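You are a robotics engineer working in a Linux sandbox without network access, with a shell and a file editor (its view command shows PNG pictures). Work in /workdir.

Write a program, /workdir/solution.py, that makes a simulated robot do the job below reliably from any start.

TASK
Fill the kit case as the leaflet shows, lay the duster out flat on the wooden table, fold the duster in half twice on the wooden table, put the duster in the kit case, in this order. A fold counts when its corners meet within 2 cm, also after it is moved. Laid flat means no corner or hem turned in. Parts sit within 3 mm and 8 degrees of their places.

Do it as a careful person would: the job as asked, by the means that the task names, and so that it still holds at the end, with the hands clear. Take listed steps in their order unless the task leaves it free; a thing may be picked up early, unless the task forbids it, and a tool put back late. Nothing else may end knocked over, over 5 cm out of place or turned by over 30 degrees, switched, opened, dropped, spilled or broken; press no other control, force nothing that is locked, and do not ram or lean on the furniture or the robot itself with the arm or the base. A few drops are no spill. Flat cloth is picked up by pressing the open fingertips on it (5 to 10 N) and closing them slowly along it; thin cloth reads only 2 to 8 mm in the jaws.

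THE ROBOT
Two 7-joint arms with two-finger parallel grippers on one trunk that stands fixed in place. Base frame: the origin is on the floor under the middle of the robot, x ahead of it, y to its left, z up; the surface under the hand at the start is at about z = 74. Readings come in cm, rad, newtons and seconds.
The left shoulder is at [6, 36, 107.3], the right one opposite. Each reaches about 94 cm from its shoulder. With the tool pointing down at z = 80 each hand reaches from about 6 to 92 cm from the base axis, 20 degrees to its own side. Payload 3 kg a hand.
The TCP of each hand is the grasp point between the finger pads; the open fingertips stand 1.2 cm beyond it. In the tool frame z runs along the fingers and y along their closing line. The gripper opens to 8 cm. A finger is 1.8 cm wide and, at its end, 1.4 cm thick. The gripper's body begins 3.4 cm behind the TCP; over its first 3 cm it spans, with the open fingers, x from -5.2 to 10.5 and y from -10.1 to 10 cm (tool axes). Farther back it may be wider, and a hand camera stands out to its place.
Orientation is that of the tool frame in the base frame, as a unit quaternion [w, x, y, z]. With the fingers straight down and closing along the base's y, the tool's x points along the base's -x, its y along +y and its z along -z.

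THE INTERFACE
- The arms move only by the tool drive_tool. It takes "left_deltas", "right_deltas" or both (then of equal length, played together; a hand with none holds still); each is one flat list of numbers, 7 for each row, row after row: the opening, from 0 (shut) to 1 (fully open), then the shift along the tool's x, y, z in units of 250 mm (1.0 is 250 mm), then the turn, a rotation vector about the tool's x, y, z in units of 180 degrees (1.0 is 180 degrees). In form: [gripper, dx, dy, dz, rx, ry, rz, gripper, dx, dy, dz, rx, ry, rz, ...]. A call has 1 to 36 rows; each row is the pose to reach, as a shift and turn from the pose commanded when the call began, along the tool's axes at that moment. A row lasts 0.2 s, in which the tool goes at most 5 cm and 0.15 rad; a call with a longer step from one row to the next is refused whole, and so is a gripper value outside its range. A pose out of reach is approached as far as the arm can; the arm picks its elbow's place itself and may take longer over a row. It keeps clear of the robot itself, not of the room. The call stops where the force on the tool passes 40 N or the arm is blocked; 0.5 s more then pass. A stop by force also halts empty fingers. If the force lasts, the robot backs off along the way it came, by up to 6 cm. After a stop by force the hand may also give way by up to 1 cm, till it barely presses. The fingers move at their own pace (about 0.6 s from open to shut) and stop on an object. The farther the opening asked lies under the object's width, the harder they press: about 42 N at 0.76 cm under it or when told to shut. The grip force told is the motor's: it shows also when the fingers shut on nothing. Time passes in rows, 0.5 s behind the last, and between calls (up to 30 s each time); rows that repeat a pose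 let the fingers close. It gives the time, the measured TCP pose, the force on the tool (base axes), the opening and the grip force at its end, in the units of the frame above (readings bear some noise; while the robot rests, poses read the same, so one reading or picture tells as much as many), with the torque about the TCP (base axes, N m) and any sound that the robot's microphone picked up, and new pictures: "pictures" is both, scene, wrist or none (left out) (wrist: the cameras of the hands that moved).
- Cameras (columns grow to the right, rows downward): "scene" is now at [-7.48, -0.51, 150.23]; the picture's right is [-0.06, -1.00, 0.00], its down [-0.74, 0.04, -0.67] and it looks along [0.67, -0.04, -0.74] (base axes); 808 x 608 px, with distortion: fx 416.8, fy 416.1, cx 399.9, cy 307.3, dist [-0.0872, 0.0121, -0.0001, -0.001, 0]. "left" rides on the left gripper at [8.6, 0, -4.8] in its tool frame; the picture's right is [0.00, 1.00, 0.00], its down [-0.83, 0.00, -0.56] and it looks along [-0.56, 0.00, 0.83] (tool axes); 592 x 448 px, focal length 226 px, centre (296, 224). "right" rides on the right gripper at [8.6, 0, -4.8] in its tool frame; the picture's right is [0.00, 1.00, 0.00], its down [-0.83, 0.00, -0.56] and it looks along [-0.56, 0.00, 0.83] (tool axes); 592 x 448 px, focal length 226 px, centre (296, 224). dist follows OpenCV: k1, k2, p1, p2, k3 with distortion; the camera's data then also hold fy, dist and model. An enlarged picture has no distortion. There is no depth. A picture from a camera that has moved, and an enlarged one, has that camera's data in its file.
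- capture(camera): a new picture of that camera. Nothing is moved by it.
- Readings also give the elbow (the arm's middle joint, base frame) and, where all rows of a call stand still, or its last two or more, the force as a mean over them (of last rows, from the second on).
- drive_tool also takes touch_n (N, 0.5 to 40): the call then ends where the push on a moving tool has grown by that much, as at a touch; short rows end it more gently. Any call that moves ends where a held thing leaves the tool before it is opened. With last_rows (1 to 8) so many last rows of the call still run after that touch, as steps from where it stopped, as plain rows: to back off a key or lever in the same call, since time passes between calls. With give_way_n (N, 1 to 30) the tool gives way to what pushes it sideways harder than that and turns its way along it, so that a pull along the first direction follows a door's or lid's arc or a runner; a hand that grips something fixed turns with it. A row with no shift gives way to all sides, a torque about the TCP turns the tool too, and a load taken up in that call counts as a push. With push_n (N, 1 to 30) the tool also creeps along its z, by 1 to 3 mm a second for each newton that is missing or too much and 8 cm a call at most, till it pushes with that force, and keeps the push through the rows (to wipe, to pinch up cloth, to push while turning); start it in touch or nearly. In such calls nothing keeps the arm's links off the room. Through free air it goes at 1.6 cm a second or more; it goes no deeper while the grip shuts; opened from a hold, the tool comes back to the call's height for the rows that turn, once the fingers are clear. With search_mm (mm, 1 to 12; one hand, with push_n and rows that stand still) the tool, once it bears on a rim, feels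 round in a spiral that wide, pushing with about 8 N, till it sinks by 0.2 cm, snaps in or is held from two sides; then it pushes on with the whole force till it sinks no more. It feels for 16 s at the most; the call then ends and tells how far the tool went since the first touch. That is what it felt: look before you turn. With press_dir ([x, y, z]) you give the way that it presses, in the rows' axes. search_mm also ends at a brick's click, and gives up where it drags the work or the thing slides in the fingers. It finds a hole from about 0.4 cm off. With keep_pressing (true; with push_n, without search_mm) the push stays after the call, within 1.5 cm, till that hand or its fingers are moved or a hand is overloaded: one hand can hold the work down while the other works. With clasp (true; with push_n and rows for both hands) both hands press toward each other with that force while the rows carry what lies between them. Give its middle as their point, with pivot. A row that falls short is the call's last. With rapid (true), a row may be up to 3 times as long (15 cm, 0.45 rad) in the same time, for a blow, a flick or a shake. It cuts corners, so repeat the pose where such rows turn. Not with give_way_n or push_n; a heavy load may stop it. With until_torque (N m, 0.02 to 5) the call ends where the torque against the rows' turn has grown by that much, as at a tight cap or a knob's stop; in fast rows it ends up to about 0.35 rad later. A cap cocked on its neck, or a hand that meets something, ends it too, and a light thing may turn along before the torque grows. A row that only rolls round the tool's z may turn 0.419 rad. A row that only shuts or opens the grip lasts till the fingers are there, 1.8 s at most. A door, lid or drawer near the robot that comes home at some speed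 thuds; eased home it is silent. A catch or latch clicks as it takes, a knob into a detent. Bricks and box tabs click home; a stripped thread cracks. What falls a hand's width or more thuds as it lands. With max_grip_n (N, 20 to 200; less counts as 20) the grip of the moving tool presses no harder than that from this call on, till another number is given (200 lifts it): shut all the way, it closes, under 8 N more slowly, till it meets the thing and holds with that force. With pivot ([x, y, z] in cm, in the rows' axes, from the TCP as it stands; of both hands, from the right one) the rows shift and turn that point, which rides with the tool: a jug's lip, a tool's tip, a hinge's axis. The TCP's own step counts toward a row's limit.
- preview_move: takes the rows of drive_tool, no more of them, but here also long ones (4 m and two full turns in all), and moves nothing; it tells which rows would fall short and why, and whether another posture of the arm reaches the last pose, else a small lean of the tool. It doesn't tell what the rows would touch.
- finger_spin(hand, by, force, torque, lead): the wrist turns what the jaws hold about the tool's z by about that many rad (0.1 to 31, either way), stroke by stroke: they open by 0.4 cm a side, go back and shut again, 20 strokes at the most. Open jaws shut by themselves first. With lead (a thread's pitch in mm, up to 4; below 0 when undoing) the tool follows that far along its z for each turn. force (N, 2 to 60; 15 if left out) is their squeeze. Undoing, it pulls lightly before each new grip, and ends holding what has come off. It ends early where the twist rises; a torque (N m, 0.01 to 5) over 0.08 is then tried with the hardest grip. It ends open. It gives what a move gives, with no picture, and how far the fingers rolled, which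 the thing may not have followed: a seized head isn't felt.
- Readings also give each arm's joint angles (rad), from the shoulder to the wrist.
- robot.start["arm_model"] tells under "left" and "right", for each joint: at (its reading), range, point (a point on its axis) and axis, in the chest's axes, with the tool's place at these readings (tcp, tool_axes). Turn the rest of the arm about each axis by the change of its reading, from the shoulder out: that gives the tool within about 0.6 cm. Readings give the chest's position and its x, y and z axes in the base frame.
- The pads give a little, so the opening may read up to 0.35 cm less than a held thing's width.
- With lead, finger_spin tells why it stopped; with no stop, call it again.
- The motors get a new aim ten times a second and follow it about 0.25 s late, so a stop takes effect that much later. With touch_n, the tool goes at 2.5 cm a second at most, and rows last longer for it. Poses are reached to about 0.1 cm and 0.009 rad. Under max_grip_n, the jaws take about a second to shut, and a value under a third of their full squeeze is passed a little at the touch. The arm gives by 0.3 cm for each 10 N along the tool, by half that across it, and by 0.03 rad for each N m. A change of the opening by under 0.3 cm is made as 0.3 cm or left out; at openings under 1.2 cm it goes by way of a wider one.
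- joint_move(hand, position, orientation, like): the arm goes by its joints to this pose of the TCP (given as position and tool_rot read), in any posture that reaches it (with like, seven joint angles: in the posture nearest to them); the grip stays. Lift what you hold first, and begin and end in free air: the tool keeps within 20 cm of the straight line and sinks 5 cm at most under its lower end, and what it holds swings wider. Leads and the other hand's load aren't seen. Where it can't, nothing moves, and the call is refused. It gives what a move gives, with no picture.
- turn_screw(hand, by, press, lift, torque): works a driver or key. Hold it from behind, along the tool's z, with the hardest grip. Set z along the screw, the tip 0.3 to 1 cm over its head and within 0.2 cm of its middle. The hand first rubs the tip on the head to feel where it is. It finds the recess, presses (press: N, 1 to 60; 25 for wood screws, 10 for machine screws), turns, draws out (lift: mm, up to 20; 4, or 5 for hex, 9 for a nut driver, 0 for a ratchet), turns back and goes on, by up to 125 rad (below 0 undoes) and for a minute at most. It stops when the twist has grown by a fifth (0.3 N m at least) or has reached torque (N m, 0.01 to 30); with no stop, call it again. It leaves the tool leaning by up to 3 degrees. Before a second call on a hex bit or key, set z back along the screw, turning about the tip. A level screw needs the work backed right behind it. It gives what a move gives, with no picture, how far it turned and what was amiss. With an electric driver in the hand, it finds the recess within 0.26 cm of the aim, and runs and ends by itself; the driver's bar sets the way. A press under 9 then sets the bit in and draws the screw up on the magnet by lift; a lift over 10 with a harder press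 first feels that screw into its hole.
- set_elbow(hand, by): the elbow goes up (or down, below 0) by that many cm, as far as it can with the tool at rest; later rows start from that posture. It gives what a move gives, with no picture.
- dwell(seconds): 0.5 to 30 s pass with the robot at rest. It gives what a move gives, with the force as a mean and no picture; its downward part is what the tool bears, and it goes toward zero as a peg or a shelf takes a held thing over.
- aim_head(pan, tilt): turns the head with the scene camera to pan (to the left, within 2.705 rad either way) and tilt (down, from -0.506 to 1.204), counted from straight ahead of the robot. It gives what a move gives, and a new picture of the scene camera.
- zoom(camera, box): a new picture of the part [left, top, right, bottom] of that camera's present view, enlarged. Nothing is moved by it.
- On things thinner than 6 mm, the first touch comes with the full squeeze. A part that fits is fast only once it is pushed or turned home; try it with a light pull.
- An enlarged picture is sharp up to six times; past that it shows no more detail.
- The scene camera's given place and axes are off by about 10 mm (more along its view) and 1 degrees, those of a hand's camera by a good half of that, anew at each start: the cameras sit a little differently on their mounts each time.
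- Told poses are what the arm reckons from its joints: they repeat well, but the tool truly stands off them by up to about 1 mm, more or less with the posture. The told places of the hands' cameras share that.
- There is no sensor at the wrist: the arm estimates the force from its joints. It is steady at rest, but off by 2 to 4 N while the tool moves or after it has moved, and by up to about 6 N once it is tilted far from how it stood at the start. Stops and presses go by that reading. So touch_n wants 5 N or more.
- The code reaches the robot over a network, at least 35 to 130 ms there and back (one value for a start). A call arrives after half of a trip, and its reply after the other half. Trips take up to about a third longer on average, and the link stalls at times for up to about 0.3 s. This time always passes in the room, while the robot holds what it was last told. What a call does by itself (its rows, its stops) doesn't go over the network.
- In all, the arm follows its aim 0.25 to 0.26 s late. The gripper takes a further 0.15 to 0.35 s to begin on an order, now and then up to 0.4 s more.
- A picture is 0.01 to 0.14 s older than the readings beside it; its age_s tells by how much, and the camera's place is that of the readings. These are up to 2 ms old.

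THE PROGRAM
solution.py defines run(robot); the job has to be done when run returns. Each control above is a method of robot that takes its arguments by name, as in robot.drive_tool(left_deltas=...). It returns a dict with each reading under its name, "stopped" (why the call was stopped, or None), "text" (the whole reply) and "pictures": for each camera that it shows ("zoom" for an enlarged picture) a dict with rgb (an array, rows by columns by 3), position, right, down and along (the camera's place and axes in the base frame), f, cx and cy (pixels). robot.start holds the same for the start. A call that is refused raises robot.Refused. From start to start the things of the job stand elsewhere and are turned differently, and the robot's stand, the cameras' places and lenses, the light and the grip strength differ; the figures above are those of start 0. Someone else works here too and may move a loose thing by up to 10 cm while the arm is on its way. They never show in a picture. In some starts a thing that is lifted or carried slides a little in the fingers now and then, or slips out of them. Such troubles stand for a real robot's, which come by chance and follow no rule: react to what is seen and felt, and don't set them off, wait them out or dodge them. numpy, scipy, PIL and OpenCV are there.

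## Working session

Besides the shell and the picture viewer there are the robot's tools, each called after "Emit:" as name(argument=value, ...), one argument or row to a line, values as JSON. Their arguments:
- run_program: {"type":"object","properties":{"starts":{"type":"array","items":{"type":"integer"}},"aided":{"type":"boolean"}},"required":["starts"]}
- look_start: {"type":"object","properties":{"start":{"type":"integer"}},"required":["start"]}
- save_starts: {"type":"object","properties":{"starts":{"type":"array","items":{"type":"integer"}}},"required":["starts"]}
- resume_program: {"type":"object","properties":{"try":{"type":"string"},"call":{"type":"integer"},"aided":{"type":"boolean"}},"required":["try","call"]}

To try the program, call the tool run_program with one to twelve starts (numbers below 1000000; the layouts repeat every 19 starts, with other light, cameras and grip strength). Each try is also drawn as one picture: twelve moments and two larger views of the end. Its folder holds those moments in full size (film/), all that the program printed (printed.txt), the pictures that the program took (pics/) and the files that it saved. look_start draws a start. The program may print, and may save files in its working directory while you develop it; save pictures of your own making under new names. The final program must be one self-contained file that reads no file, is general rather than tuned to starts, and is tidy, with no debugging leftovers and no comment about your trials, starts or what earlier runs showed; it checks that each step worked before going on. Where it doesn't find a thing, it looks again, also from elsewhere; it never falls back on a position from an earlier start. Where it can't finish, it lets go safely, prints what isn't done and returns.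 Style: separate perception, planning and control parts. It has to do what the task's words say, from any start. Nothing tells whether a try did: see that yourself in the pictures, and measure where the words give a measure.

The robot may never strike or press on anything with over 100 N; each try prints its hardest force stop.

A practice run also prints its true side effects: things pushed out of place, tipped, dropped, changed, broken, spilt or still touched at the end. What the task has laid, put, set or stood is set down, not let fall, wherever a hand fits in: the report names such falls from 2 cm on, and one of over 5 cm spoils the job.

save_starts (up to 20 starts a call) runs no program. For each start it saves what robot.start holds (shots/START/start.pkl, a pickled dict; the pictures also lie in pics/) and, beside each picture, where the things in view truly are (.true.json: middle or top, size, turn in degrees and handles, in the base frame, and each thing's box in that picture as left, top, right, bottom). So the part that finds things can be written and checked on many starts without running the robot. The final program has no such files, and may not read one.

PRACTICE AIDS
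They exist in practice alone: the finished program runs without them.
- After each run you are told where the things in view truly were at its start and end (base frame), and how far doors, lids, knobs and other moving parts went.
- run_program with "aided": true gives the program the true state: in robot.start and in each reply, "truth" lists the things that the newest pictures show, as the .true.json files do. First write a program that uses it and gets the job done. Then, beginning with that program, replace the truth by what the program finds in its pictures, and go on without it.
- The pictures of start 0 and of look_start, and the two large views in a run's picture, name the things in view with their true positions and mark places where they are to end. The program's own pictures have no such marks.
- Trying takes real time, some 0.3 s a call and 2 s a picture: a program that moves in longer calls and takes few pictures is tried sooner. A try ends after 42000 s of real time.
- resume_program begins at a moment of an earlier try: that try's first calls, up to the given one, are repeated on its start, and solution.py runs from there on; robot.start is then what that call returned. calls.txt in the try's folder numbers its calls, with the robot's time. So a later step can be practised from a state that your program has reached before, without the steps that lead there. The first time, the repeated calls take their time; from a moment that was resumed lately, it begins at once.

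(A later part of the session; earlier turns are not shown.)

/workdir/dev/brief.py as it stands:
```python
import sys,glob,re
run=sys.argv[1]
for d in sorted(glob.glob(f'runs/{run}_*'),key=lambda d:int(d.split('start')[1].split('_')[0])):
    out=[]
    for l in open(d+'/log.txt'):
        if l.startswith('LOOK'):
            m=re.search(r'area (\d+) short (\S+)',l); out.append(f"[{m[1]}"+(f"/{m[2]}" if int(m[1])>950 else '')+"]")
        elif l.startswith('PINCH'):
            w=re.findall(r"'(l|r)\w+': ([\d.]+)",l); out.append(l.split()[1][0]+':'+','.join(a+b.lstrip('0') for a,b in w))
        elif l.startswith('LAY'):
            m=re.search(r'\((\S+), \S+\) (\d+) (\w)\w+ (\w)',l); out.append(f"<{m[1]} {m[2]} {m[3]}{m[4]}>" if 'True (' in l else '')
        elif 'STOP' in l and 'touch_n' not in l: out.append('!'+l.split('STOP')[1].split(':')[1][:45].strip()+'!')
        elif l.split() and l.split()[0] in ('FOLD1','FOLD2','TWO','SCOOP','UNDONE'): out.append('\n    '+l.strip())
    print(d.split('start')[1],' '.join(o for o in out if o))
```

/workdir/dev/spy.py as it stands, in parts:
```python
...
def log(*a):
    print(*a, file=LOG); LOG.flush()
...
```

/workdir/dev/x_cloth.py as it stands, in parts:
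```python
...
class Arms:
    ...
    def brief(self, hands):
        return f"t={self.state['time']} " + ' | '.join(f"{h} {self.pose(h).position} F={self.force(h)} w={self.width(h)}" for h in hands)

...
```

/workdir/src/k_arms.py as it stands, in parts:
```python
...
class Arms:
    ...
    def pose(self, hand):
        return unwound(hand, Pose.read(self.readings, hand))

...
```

View /workdir/v/a.png

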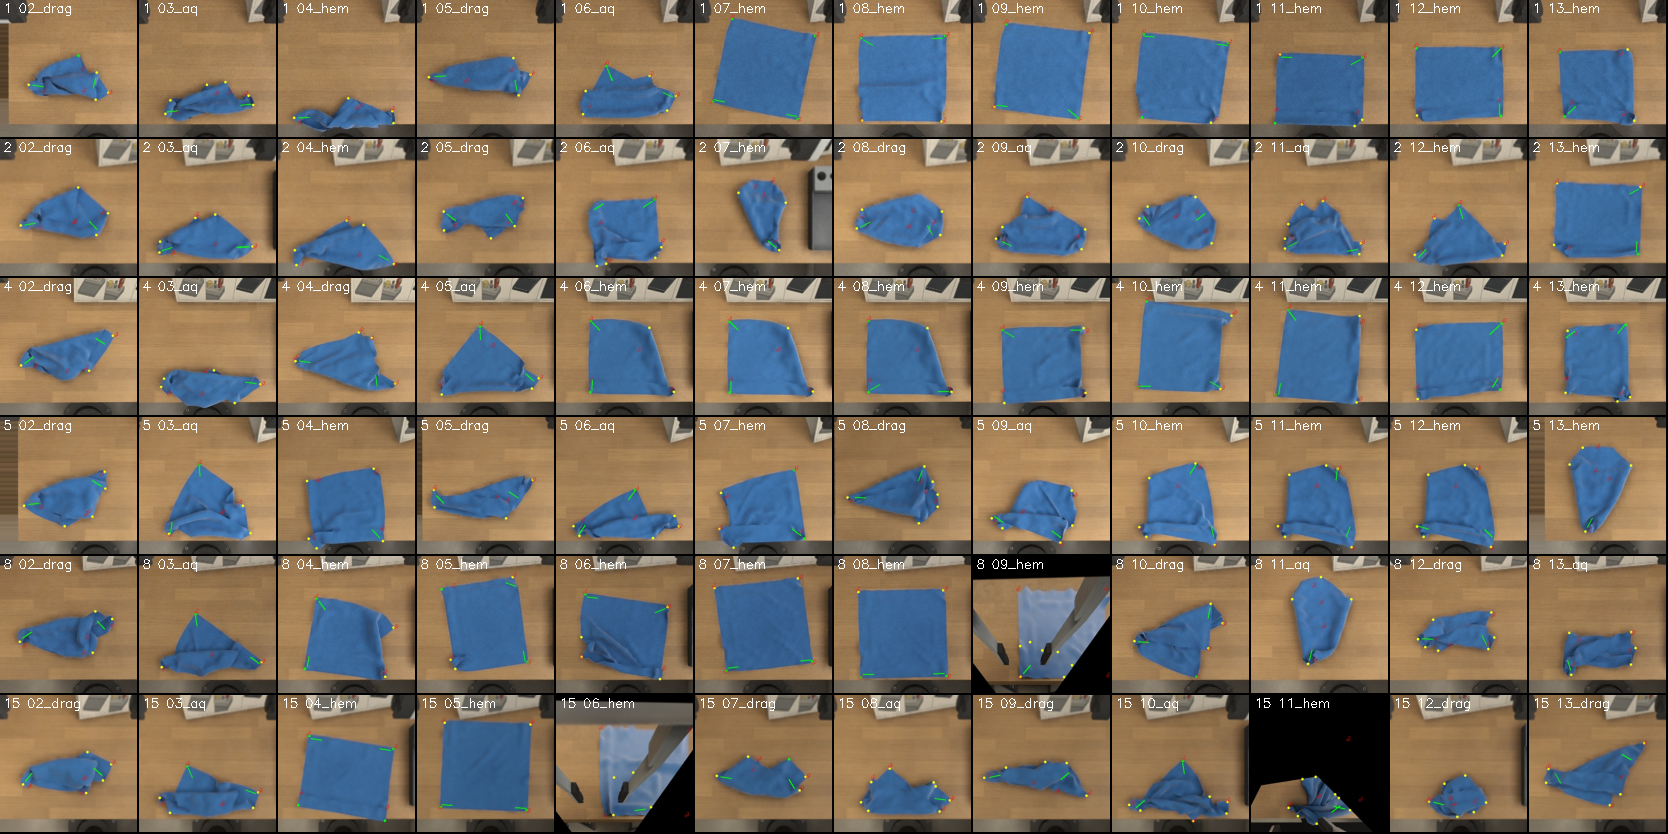

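```bash
cd /workdir
grep -h -E "short |fall short|out of reach" runs/011_start*/log.txt | grep -v "^LOOK" | sed -E 's/.*(left|right) hand (out of reach|would)/\1/' | sed -E 's/row[s]? [0-9, to-]+//g' | cut -c1-150 | sed -E 's/short by.*//' | sort | uniq -c | sort -rn | head; grep -B7 "^LOOK 9" runs/011_start8/log.txt | cut -c1-330; grep -B7 "^LOOK 6" runs/011_start15/log.txt | cut -c1-330 | tail -4;  grep -A3 "^LOOK 6" runs/011_start4/log.txt | cut -c1-100;  grep -A5 "^LOOK 6" runs/011_start4/log.txt | tail -3| cut -c1-330; grep -B3 -A4 "^FOLD1" runs/011_start6/log.txt | cut -c1-200; grep -A4 "^FOLD2" runs/011_start18/log.txt | cut -c1-330
```

```text
      9 left, approached as far as the arm can: (: joint 4 at its end (1 is at the shoulder); 
      7 left, approached as far as the arm can: (: the arm would meet the other arm; 
      6 left, approached as far as the arm can: (: the arm would meet the robot's body; 
      3 right, approached as far as the arm can: (: the arm is stretched; 
      2 right, approached as far as the arm can: (: the arm would meet the other arm; 
      2 right, approached as far as the arm can: (: joint 1 at its end (1 is at the shoulder); 
      2 left, approached as far as the arm can: (: joint 1 at its end (1 is at the shoulder); 
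   #127 t=289.3 r13 {'touch_n': 6} l [ 53.98  20.9  110.71] a=[1 0 0] F=[ 1 -4  0] w=0.29 e=-8 | r [ 54.12  -3.19 110.68] a=[0 0 0] F=[ 0  3 -1] w=0.29 e=-2 STOP in row 5 (left hand): the force on the tool changed by as much as was asked; the commanded pose now li
   #128 t=297.9 r36  l [35.83 20.73 79.84] a=[1 0 0] F=[-2 -3 -2] w=0.29 e=8 | r [35.73 -3.22 79.72] a=[0 0 0] F=[1 2 0] w=0.29 e=-8 
   #129 t=299.2 r3  l [32.74 20.35 75.68] a=[1 0 0] F=[-2  0 -1] w=0.29 e=13 | r [32.67 -2.69 75.69] a=[0 0 0] F=[0 2 0] w=0.29 e=-9 
   #130 t=301.2 r7 {'push_n': 4.0} l [32.06 23.61 75.38] a=[0 0 0] F=[ 1 -3  4] w=4.86 e=13 | r [32.13 -6.   75.38] a=[0 0 0] F=[1 4 4] w=4.99 e=-8 
   #131 t=302.2 r3  l [32.04 23.78 78.49] a=[0 0 0] F=[-2 -1 -1] w=4.86 e=10 | r [32.11 -6.12 79.64] a=[0 0 0] F=[ 2  0 -1] w=4.93 e=-7  left hand out of reach, approached as far as the arm can: row 2 (row 2: the arm would meet the robot's body; short by 1.1 cm and 0.0 rad)
   #132 t=303.1 r3  l [32.07 23.77 78.47] a=[0 0 0] F=[ 0 -1 -2] w=4.86 e=10 | r [32.16 -6.08 82.49] a=[0 0 0] F=[ 1  1 -1] w=4.93 e=-5  left hand out of reach, approached as far as the arm can: row 1 (row 1: the arm would meet the robot's body; short by 3.2 cm and 0.0 rad)
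   #133 t=304.6 r10  l [32.06 23.74 78.47] a=[0 0 0] F=[-1 -1 -2] w=7.94 e=10 | r [32.37 -8.83 85.17] a=[0 0 0] F=[1 1 0] w=8.0 e=0  left hand out of reach, approached as far as the arm can: row 1 (row 1: the arm would meet the robot's body; short by 4.2 cm and 0.035 rad)
LOOK 9 hem t 304.6 call 134 area 165 short 15.4 ([[31.5, -7.6, 74.1], [30.9, 25.6, 74.6], [64.3, 26.5, 74.1], [64.3, -6.8, 74.1]], 0.98, 74.9)
   #89 t=208.0 r3  l [26.92 19.27 79.25] a=[1 0 0] F=[0 0 0] w=5.94 e=3 | r [ 27.12 -11.59  79.8 ] a=[1 0 0] F=[-1 -1  1] w=5.89 e=-4  left hand out of reach, approached as far as the arm can: row 2 (row 2: joint 4 at its end (1 is at the shoulder); short by 0.5 cm and 0.0 rad)
   #90 t=209.2 r2  l [26.93 19.24 79.25] a=[1 0 0] F=[ 0 -1  1] w=5.94 e=4 | r [ 27.04 -11.57  83.94] a=[1 0 0] F=[ 0 -1  1] w=5.89 e=4  left hand out of reach, approached as far as the arm can: row 1 (row 1: joint 4 at its end (1 is at the shoulder); short by 4.4 cm and 0.0 rad)
   #91 t=210.6 r10  l [26.93 19.24 79.25] a=[1 0 0] F=[ 0 -1  1] w=7.99 e=3 | r [ 27.31 -14.23  86.53] a=[1 0 0] F=[0 0 0] w=7.99 e=8  left hand out of reach, approached as far as the arm can: row 1 (row 1: joint 4 at its end (1 is at the shoulder); short by 4.2 cm and 0.035 rad)
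LOOK 6 hem t 210.6 call 92 area 91 short 17.7 ([[58.3, -13.7, 74.1], [59.2, 19.8, 74.1], [26.0, 18.3, 74.1], [26.2, -12.7, 74.3]], 0.96, 75.6)
LOOK 6 hem t 201.3 call 88 area 734 short 6.7 ([[49.6, -7.5, 74.1], [34.6, -19.6, 78.1], [38.1, 10.5
  hems [(-6.9, [60.8, 10.7], [33.8, 10.8]), (-3.2, [33.8, 10.8], [33.9, -20.8]), (4.6, [58.1, -11.6]
LAY 734 True (5.1, 0.3) 10 True True
   #89 t=205.7 r24  l [ 39.01   7.15 102.55] a=[-64   6   0] F=[ 0 -3  0] w=5.1 e=-5 | r [ 52.29  -4
   #89 t=205.7 r24  l [ 39.01   7.15 102.55] a=[-64   6   0] F=[ 0 -3  0] w=5.1 e=-5 | r [ 52.29  -4.68 100.39] a=[99  0  0] F=[ 0 -1 -1] w=5.1 e=-5  left hand out of reach, approached as far as the arm can: row 14 (row 14: the arm would meet the other arm; short by 0.7 cm and 0.052 rad)
PINCH hem () {'left': 5.1, 'right': 5.1}
   #90 t=206.9 r1  l [ 38.99   7.15 102.55] a=[-64   6   0] F=[ 0 -2  0] w=3.51 e=-5 | r [ 52.28  -4.71 100.41] a=[99  0  0] F=[ 0  0 -1] w=3.51 e=-5 
   #118 t=268.7 r14  l [ 55.01   8.77 115.96] a=[ 0 20  0] F=[-1  2  1] w=8.0 e=2 | r [ 44.03 -33.16 110.1 ] a=[0 0 0] F=[-1  0  1] w=8.0 e=5 
LOOK 8 fold1 t 268.7 call 119 area 545 short 10.3 ([[63.9, -8.0, 74.1], [64.3, -7.7, 74.1], [64.0, 25.1, 74.5], [63.7, 25.7, 74.6]], 0.5, 75.5)
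  hems [(-11.5, [47.8, 25.6], [48.1, -8.1]), (-10.6, [63.9, -7.5], [63.4, 25.5])]
FOLD1 [ 0.5 33.1 33.7 32.8 33.4  0.7]
   #120 t=272.0 r9  l [ 34.02  41.84 111.88] a=[0 0 0] F=[0 0 0] w=8.0 e=2 
   #121 t=276.6 r16  r [54.02  8.64 78.86] a=[0 0 0] F=[ 0  2 -2] w=6.5 e=-9 
   #122 t=277.6 r2  r [54.    8.83 75.99] a=[1 0 0] F=[0 1 2] w=6.5 e=-9 
   #123 t=287.7 r14 {'push_n': 9.0} r [53.83  8.91 75.43] a=[0 0 0] F=[1 0 9] w=0.67 e=-9 
FOLD2 6.0 8.0 wipe 1 [0.1 1.5 0.4 1.6 0.3 1.8]
   #172 t=399.1 r8  l [ 34.12  41.99 112.03] a=[0 0 0] F=[-1 -1  0] w=7.99 e=-4 
   #173 t=402.6 r17  r [55.05 24.83 96.99] a=[-3  0 -6] F=[-1  1 -2] w=4.21 e=0  right hand out of reach, approached as far as the arm can: row 12 (row 12: the arm is stretched; short by 0.6 cm and 0.0 rad)
PINCH carry (9.0,) {'right': 4.21}
SCOOP 3.5 9 6 missed
```

```bash
cd /workdir; ls -la src dev runs | head -120; wc -l src/*.py dev/*.py
```

```text
dev:
total 148
drwxr-xr-x  2 agent agent 4096 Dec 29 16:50 .
drwxr-xr-x 10 agent agent 4096 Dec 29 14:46 ..
-rw-r--r--  1 agent agent 2885 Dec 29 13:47 base.py
-rw-r--r--  1 agent agent  948 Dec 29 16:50 brief.py
-rwxr-xr-x  1 agent agent  203 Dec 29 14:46 build.sh
-rw-r--r--  1 agent agent 1213 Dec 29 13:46 cam.py
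-rw-r--r--  1 agent agent  640 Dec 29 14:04 crop.py
-rw-r--r--  1 agent agent  981 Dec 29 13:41 e1.py
-rw-r--r--  1 agent agent 1337 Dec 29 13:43 e2.py
-rw-r--r--  1 agent agent  991 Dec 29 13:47 e3.py
-rw-r--r--  1 agent agent 1183 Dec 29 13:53 e4.py
-rw-r--r--  1 agent agent  902 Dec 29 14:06 e5.py
-rw-r--r--  1 agent agent 2193 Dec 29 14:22 e6.py
-rw-r--r--  1 agent agent 4299 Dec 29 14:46 f1.py
-rw-r--r--  1 agent agent 3741 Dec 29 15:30 f2.py
-rw-r--r--  1 agent agent 4954 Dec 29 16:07 f3.py
-rw-r--r--  1 agent agent 1612 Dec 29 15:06 g1.py
-rw-r--r--  1 agent agent  731 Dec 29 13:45 mont.py
-rw-r--r--  1 agent agent 2435 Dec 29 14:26 mounts.pkl
-rw-r--r--  1 agent agent  358 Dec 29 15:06 resume.py
-rw-r--r--  1 agent agent 3325 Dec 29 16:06 spy.py
-rw-r--r--  1 agent agent  460 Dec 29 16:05 t_bias.py
-rw-r--r--  1 agent agent 1808 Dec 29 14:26 t_cal.py
-rw-r--r--  1 agent agent 1310 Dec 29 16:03 t_corner.py
-rw-r--r--  1 agent agent 3881 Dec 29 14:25 t_layout.py
-rw-r--r--  1 agent agent  844 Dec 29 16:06 t_pairs.py
-rw-r--r--  1 agent agent 1070 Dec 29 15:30 t_replay.py
-rw-r--r--  1 agent agent 1106 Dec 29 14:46 t_sheet.py
-rw-r--r--  1 agent agent  993 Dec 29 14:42 t_table.py
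-rw-r--r--  1 agent agent  596 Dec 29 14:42 t_table0.py
-rw-r--r--  1 agent agent 1015 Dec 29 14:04 tops.py
-rw-r--r--  1 agent agent 1240 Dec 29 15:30 work.py
-rw-r--r--  1 agent agent 8544 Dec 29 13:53 x_cloth.py

runs:
total 248
drwxr-xr-x 62 agent agent 4096 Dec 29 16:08 .
drwxr-xr-x 10 agent agent 4096 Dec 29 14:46 ..
drwxr-xr-x  4 agent agent 4096 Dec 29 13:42 002_start0
drwxr-xr-x  4 agent agent 4096 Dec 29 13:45 003_start0
drwxr-xr-x  4 agent agent 4096 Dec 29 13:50 004_start0
drwxr-xr-x  4 agent agent 4096 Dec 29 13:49 004_start1
drwxr-xr-x  4 agent agent 4096 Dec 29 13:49 004_start3
drwxr-xr-x  4 agent agent 4096 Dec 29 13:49 004_start4
drwxr-xr-x  4 agent agent 4096 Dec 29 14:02 005_start0
drwxr-xr-x  4 agent agent 4096 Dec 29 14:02 005_start1
drwxr-xr-x  4 agent agent 4096 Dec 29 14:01 005_start13
drwxr-xr-x  4 agent agent 4096 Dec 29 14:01 005_start2
drwxr-xr-x  4 agent agent 4096 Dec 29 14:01 005_start3
drwxr-xr-x  4 agent agent 4096 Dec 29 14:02 005_start6
drwxr-xr-x  4 agent agent 4096 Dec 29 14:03 005_start7
drwxr-xr-x  4 agent agent 4096 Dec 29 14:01 005_start8
drwxr-xr-x  4 agent agent 4096 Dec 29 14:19 006_start3
drwxr-xr-x  4 agent agent 4096 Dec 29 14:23 007_start0
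drwxr-xr-x  4 agent agent 4096 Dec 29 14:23 007_start1
drwxr-xr-x  4 agent agent 4096 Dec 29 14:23 007_start15
drwxr-xr-x  4 agent agent 4096 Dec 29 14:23 007_start16
drwxr-xr-x  4 agent agent 4096 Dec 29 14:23 007_start17
drwxr-xr-x  4 agent agent 4096 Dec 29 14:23 007_start2
drwxr-xr-x  4 agent agent 4096 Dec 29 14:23 007_start3
drwxr-xr-x  4 agent agent 4096 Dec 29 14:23 007_start5
drwxr-xr-x  4 agent agent 4096 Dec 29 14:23 007_start7
drwxr-xr-x  4 agent agent 4096 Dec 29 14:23 007_start9
drwxr-xr-x  4 agent agent 4096 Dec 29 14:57 008_start0
drwxr-xr-x  4 agent agent 4096 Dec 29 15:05 008_start1
drwxr-xr-x  4 agent agent 4096 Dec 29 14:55 008_start15
drwxr-xr-x  4 agent agent 4096 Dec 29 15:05 008_start16
drwxr-xr-x  4 agent agent 4096 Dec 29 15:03 008_start17
drwxr-xr-x  4 agent agent 4096 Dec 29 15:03 008_start2
drwxr-xr-x  4 agent agent 4096 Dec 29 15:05 008_start3
drwxr-xr-x  4 agent agent 4096 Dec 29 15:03 008_start5
drwxr-xr-x  4 agent agent 4096 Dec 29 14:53 008_start7
drwxr-xr-x  4 agent agent 4096 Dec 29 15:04 008_start9
drwxr-xr-x  4 agent agent 4096 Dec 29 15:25 009_start0
drwxr-xr-x  4 agent agent 4096 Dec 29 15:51 010_start0
drwxr-xr-x  4 agent agent 4096 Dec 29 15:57 010_start1
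drwxr-xr-x  4 agent agent 4096 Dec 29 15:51 010_start11
drwxr-xr-x  4 agent agent 4096 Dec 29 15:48 010_start15
drwxr-xr-x  4 agent agent 4096 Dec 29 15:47 010_start16
drwxr-xr-x  4 agent agent 4096 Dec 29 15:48 010_start17
drwxr-xr-x  4 agent agent 4096 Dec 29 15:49 010_start18
drwxr-xr-x  4 agent agent 4096 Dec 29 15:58 010_start2
drwxr-xr-x  4 agent agent 4096 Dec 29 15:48 010_start3
drwxr-xr-x  4 agent agent 4096 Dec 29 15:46 010_start5
drwxr-xr-x  4 agent agent 4096 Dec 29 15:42 010_start7
drwxr-xr-x  4 agent agent 4096 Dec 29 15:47 010_start9
drwxr-xr-x  4 agent agent 4096 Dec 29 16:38 011_start0
drwxr-xr-x  4 agent agent 4096 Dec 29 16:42 011_start1
drwxr-xr-x  4 agent agent 4096 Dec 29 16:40 011_start15
drwxr-xr-x  4 agent agent 4096 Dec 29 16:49 011_start17
drwxr-xr-x  4 agent agent 4096 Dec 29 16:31 011_start18
drwxr-xr-x  4 agent agent 4096 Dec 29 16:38 011_start2
drwxr-xr-x  4 agent agent 4096 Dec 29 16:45 011_start3
drwxr-xr-x  4 agent agent 4096 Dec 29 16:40 011_start4
drwxr-xr-x  4 agent agent 4096 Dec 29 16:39 011_start5
drwxr-xr-x  4 agent agent 4096 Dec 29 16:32 011_start6
drwxr-xr-x  4 agent agent 4096 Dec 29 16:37 011_start7
drwxr-xr-x  4 agent agent 4096 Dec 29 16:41 011_start8

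src:
total 80
drwxr-xr-x  2 agent agent  4096 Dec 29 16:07 .
drwxr-xr-x 10 agent agent  4096 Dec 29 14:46 ..
-rw-r--r--  1 agent agent  3203 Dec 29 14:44 a_geometry.py
-rw-r--r--  1 agent agent  4867 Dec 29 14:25 b_pictures.py
-rw-r--r--  1 agent agent  6032 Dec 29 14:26 c_case.py
-rw-r--r--  1 agent agent  3483 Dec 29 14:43 d_table.py
-rw-r--r--  1 agent agent  5254 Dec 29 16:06 e_sheet.py
-rw-r--r--  1 agent agent  5064 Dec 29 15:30 g_room.py
-rw-r--r--  1 agent agent  7317 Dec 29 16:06 h_plan_duster.py
-rw-r--r--  1 agent agent  5292 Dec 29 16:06 k_arms.py
-rw-r--r--  1 agent agent  3545 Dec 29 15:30 m_place.py
-rw-r--r--  1 agent agent 10725 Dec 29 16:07 p_duster.py
   103 src/a_geometry.py
   109 src/b_pictures.py
   132 src/c_case.py
    69 src/d_table.py
   109 src/e_sheet.py
   119 src/g_room.py
   145 src/h_plan_duster.py
   116 src/k_arms.py
    72 src/m_place.py
   214 src/p_duster.py
    60 dev/base.py
    14 dev/brief.py
    24 dev/cam.py
     9 dev/crop.py
    17 dev/e1.py
    25 dev/e2.py
    19 dev/e3.py
    26 dev/e4.py
    19 dev/e5.py
    33 dev/e6.py
    75 dev/f1.py
    54 dev/f2.py
    73 dev/f3.py
    22 dev/g1.py
    15 dev/mont.py
     5 dev/resume.py
    51 dev/spy.py
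     9 dev/t_bias.py
    30 dev/t_cal.py
    25 dev/t_corner.py
    59 dev/t_layout.py
    11 dev/t_pairs.py
    16 dev/t_replay.py
    14 dev/t_sheet.py
    15 dev/t_table.py
     9 dev/t_table0.py
    18 dev/tops.py
    22 dev/work.py
   158 dev/x_cloth.py
  2115 total
```

```bash
cd /workdir; cat src/a_geometry.py src/b_pictures.py
```

```text
"""Fill the cleaning kit, lay the duster flat, fold it twice and put it in the case.

Lengths are in cm, angles in degrees, and places in the robot's base frame.
The file has four parts: geometry, perception, planning and control.
"""
import itertools

import cv2
import numpy as np
from scipy import ndimage, optimize, spatial
from scipy.spatial.transform import Rotation

# =====================================================================================
# Geometry
# =====================================================================================

TABLE_Z = 74.0
FINGERTIP = 1.2                      # the fingertips' reach beyond the TCP
HANDS = ("left", "right")
SIDE = {"left": 1.0, "right": -1.0}
UP = np.array([0.0, 0.0, 1.0])


def unit(v):
    v = np.asarray(v, float)
    return v / max(np.linalg.norm(v), 1e-9)


def dist(a, b):
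    return float(np.linalg.norm(np.asarray(a, float) - np.asarray(b, float)))


def at(point, z):
    """The point with the same x and y at height z."""
    return np.array([point[0], point[1], z], float)


def bearing(v):
    return float(np.degrees(np.arctan2(v[1], v[0])))


def heading(angle):
    return np.array([np.cos(np.radians(angle)), np.sin(np.radians(angle))])


def perp(v):
    return np.array([-v[1], v[0]], float)


def wrap(angle, period=360.0):
    return (angle + period / 2) % period - period / 2


def about(axis, angle):
    return Rotation.from_rotvec(unit(axis) * np.radians(angle)).as_matrix()


def turn_between(a, b):
    return Rotation.from_matrix(a.T @ b).as_rotvec()


class Pose:
    """The place and attitude of a tool.

    With no pitch and roll the fingers point down and the hand's camera looks toward the
    bearing `yaw`; the fingers close across that bearing. A positive pitch leans the hand
    away from its camera's side, and roll leans it along its closing line.
    """
    DOWN = np.diag([-1.0, 1.0, -1.0])

    def __init__(self, position, yaw=0.0, pitch=0.0, roll=0.0):
        self.position = np.array(position, float)
        self.angles = np.array([yaw, pitch, roll], float)
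        self.yaw = float(yaw)
        self.axes = Rotation.from_euler("ZYX", self.angles, degrees=True).as_matrix() @ self.DOWN

    @staticmethod
    def from_axes(position, axes):
        return Pose(position, *Rotation.from_matrix(axes @ Pose.DOWN).as_euler("ZYX", degrees=True))

    @staticmethod
    def read(reply, hand):
        w, x, y, z = reply[hand + "_tool_rot"]
        return Pose.from_axes(reply[hand + "_position"], Rotation.from_quat([x, y, z, w]).as_matrix())

    def moved_to(self, position):
        return Pose(position, *self.angles)

    def shifted(self, shift):
        return self.moved_to(self.position + shift)

    def raised_to(self, z):
        return self.moved_to(at(self.position, z))

    def turned(self, axis, angle):
        return Pose.from_axes(self.position, about(axis, angle) @ self.axes)

    def toward(self, other, share):
        return Pose(self.position + (other.position - self.position) * share,
                    *(self.angles + (other.angles - self.angles) * share))

    def place(self, local):
        return self.position + np.asarray(local, float) @ self.axes.T


# =====================================================================================
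# Perception
# =====================================================================================

class Picture:
    """A picture free of distortion, with the place and axes of its camera."""

    def __init__(self, rgb, position, axes, f, centre):
        self.rgb, self.position, self.axes, self.f, self.centre = rgb, position, axes, f, centre

    @staticmethod
    def read(data):
        axes = Rotation.from_matrix([data["right"], data["down"], data["along"]]).as_matrix()
        return Picture(np.ascontiguousarray(data["rgb"], np.float32),
                       np.array(data["position"], float), axes, data["f"],
                       np.array([data["cx"], data["cy"]]))

    def remounted(self, mount):
        """The same picture from a camera shifted (cm) and turned (rad) along its own axes."""
        return Picture(self.rgb, self.position + mount[:3] @ self.axes,
                       Rotation.from_rotvec(mount[3:6]).as_matrix() @ self.axes,
                       self.f, self.centre)

    def tinted(self, gains):
        return Picture(self.rgb * np.float32(gains), self.position, self.axes, self.f, self.centre)

    @property
    def size(self):
        return np.array(self.rgb.shape[1::-1])

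    def project(self, points):
        seen = (np.asarray(points, float) - self.position) @ self.axes.T
        return self.f * seen[..., :2] / np.maximum(seen[..., 2:], 1e-2) + self.centre

    def rays(self, pixels):
        flat = (np.asarray(pixels, float) - self.centre) / self.f
        return np.concatenate([flat, np.ones_like(flat[..., :1])], -1) @ self.axes

    def on_level(self, pixels, z):
        rays = self.rays(pixels)
        return self.position + rays * (z - self.position[2]) / np.minimum(rays[..., 2:], -1e-6)

    def shows(self, pixels, margin=1.0):
        return np.all((pixels > margin) & (pixels < self.size - margin), axis=-1)

    def sample(self, pixels, image=None):
        where = np.float32(pixels - 0.5)
        return cv2.remap(self.rgb if image is None else image, where[..., 0], where[..., 1],
                         cv2.INTER_LINEAR)

    def box_round(self, points, margin=6):
        pixels = self.project(points)
        low = np.clip(pixels.min(0) - margin, 0, self.size - 16)
        high = np.clip(pixels.max(0) + margin, low + 16, self.size)
        return [int(v) for v in (*low, *high)]


class Plan:
    """A level plane as seen from straight above: rows run along x, columns along y."""

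    def __init__(self, picture, low, high, z, cell):
        self.low, self.cell = np.array(low, float), cell
        x, y = np.meshgrid(np.arange(low[0], high[0], cell), np.arange(low[1], high[1], cell),
                           indexing="ij")
        self.places = np.stack([x, y], -1)
        pixels = picture.project(np.stack([x, y, np.full_like(x, z)], -1))
        self.seen = picture.shows(pixels)
        self.rgb = picture.sample(pixels)


def trace_edges(picture, image, points, normals, reach, signed=True):
    """Finds a model's edges in `image`, within `reach` cm along their normals.

    With `signed`, only steps that rise along the normal count. Returns for each point the
    pixel of the edge, the direction across it, the pixels per cm and the step's strength.
    """
    start = picture.project(points)
    along = (picture.project(points + normals * 0.01) - start) / 0.01
    scale = np.linalg.norm(along, axis=1)
    offsets = np.linspace(-reach, reach, 41)
    pixels = start[:, None] + along[:, None] * offsets[None, :, None]
    profile = picture.sample(pixels, image).reshape(len(points), len(offsets), -1)
    blur = np.clip(0.7 / (np.median(scale) * (offsets[1] - offsets[0])), 0.7, 6)
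    slope = ndimage.gaussian_filter1d(profile, blur, axis=1, order=1, mode="nearest") * blur
    slope = np.maximum(slope[..., 0], 0) if signed else np.linalg.norm(slope, axis=2)
    best = np.argmax(slope * (1 - 0.4 * (offsets / reach) ** 2), axis=1).clip(1, len(offsets) - 2)
    before, peak, after = (slope[np.arange(len(points)), best + k] for k in (-1, 0, 1))
    between = np.clip(0.5 * (after - before) / np.maximum(2 * peak - before - after, 1e-6), -1, 1)
    found = offsets[best] + between * (offsets[1] - offsets[0])
    strength = peak * picture.shows(pixels).all(1) * (np.abs(found) < 0.9 * reach)
    return start + along * found[:, None], along / scale[:, None], scale, strength


def brightness(rgb):
    return rgb.mean(-1)


def blueness(rgb):
    return (rgb[..., 2] - rgb[..., 0]) / (rgb[..., 2] + rgb[..., 0] + 20)


def largest_patch(mask, weight=None):
    labels, count = ndimage.label(mask)
    if count == 0:
        return mask
    sizes = ndimage.sum(mask if weight is None else weight, labels, np.arange(1, count + 1))
    return labels == 1 + np.argmax(sizes)
```

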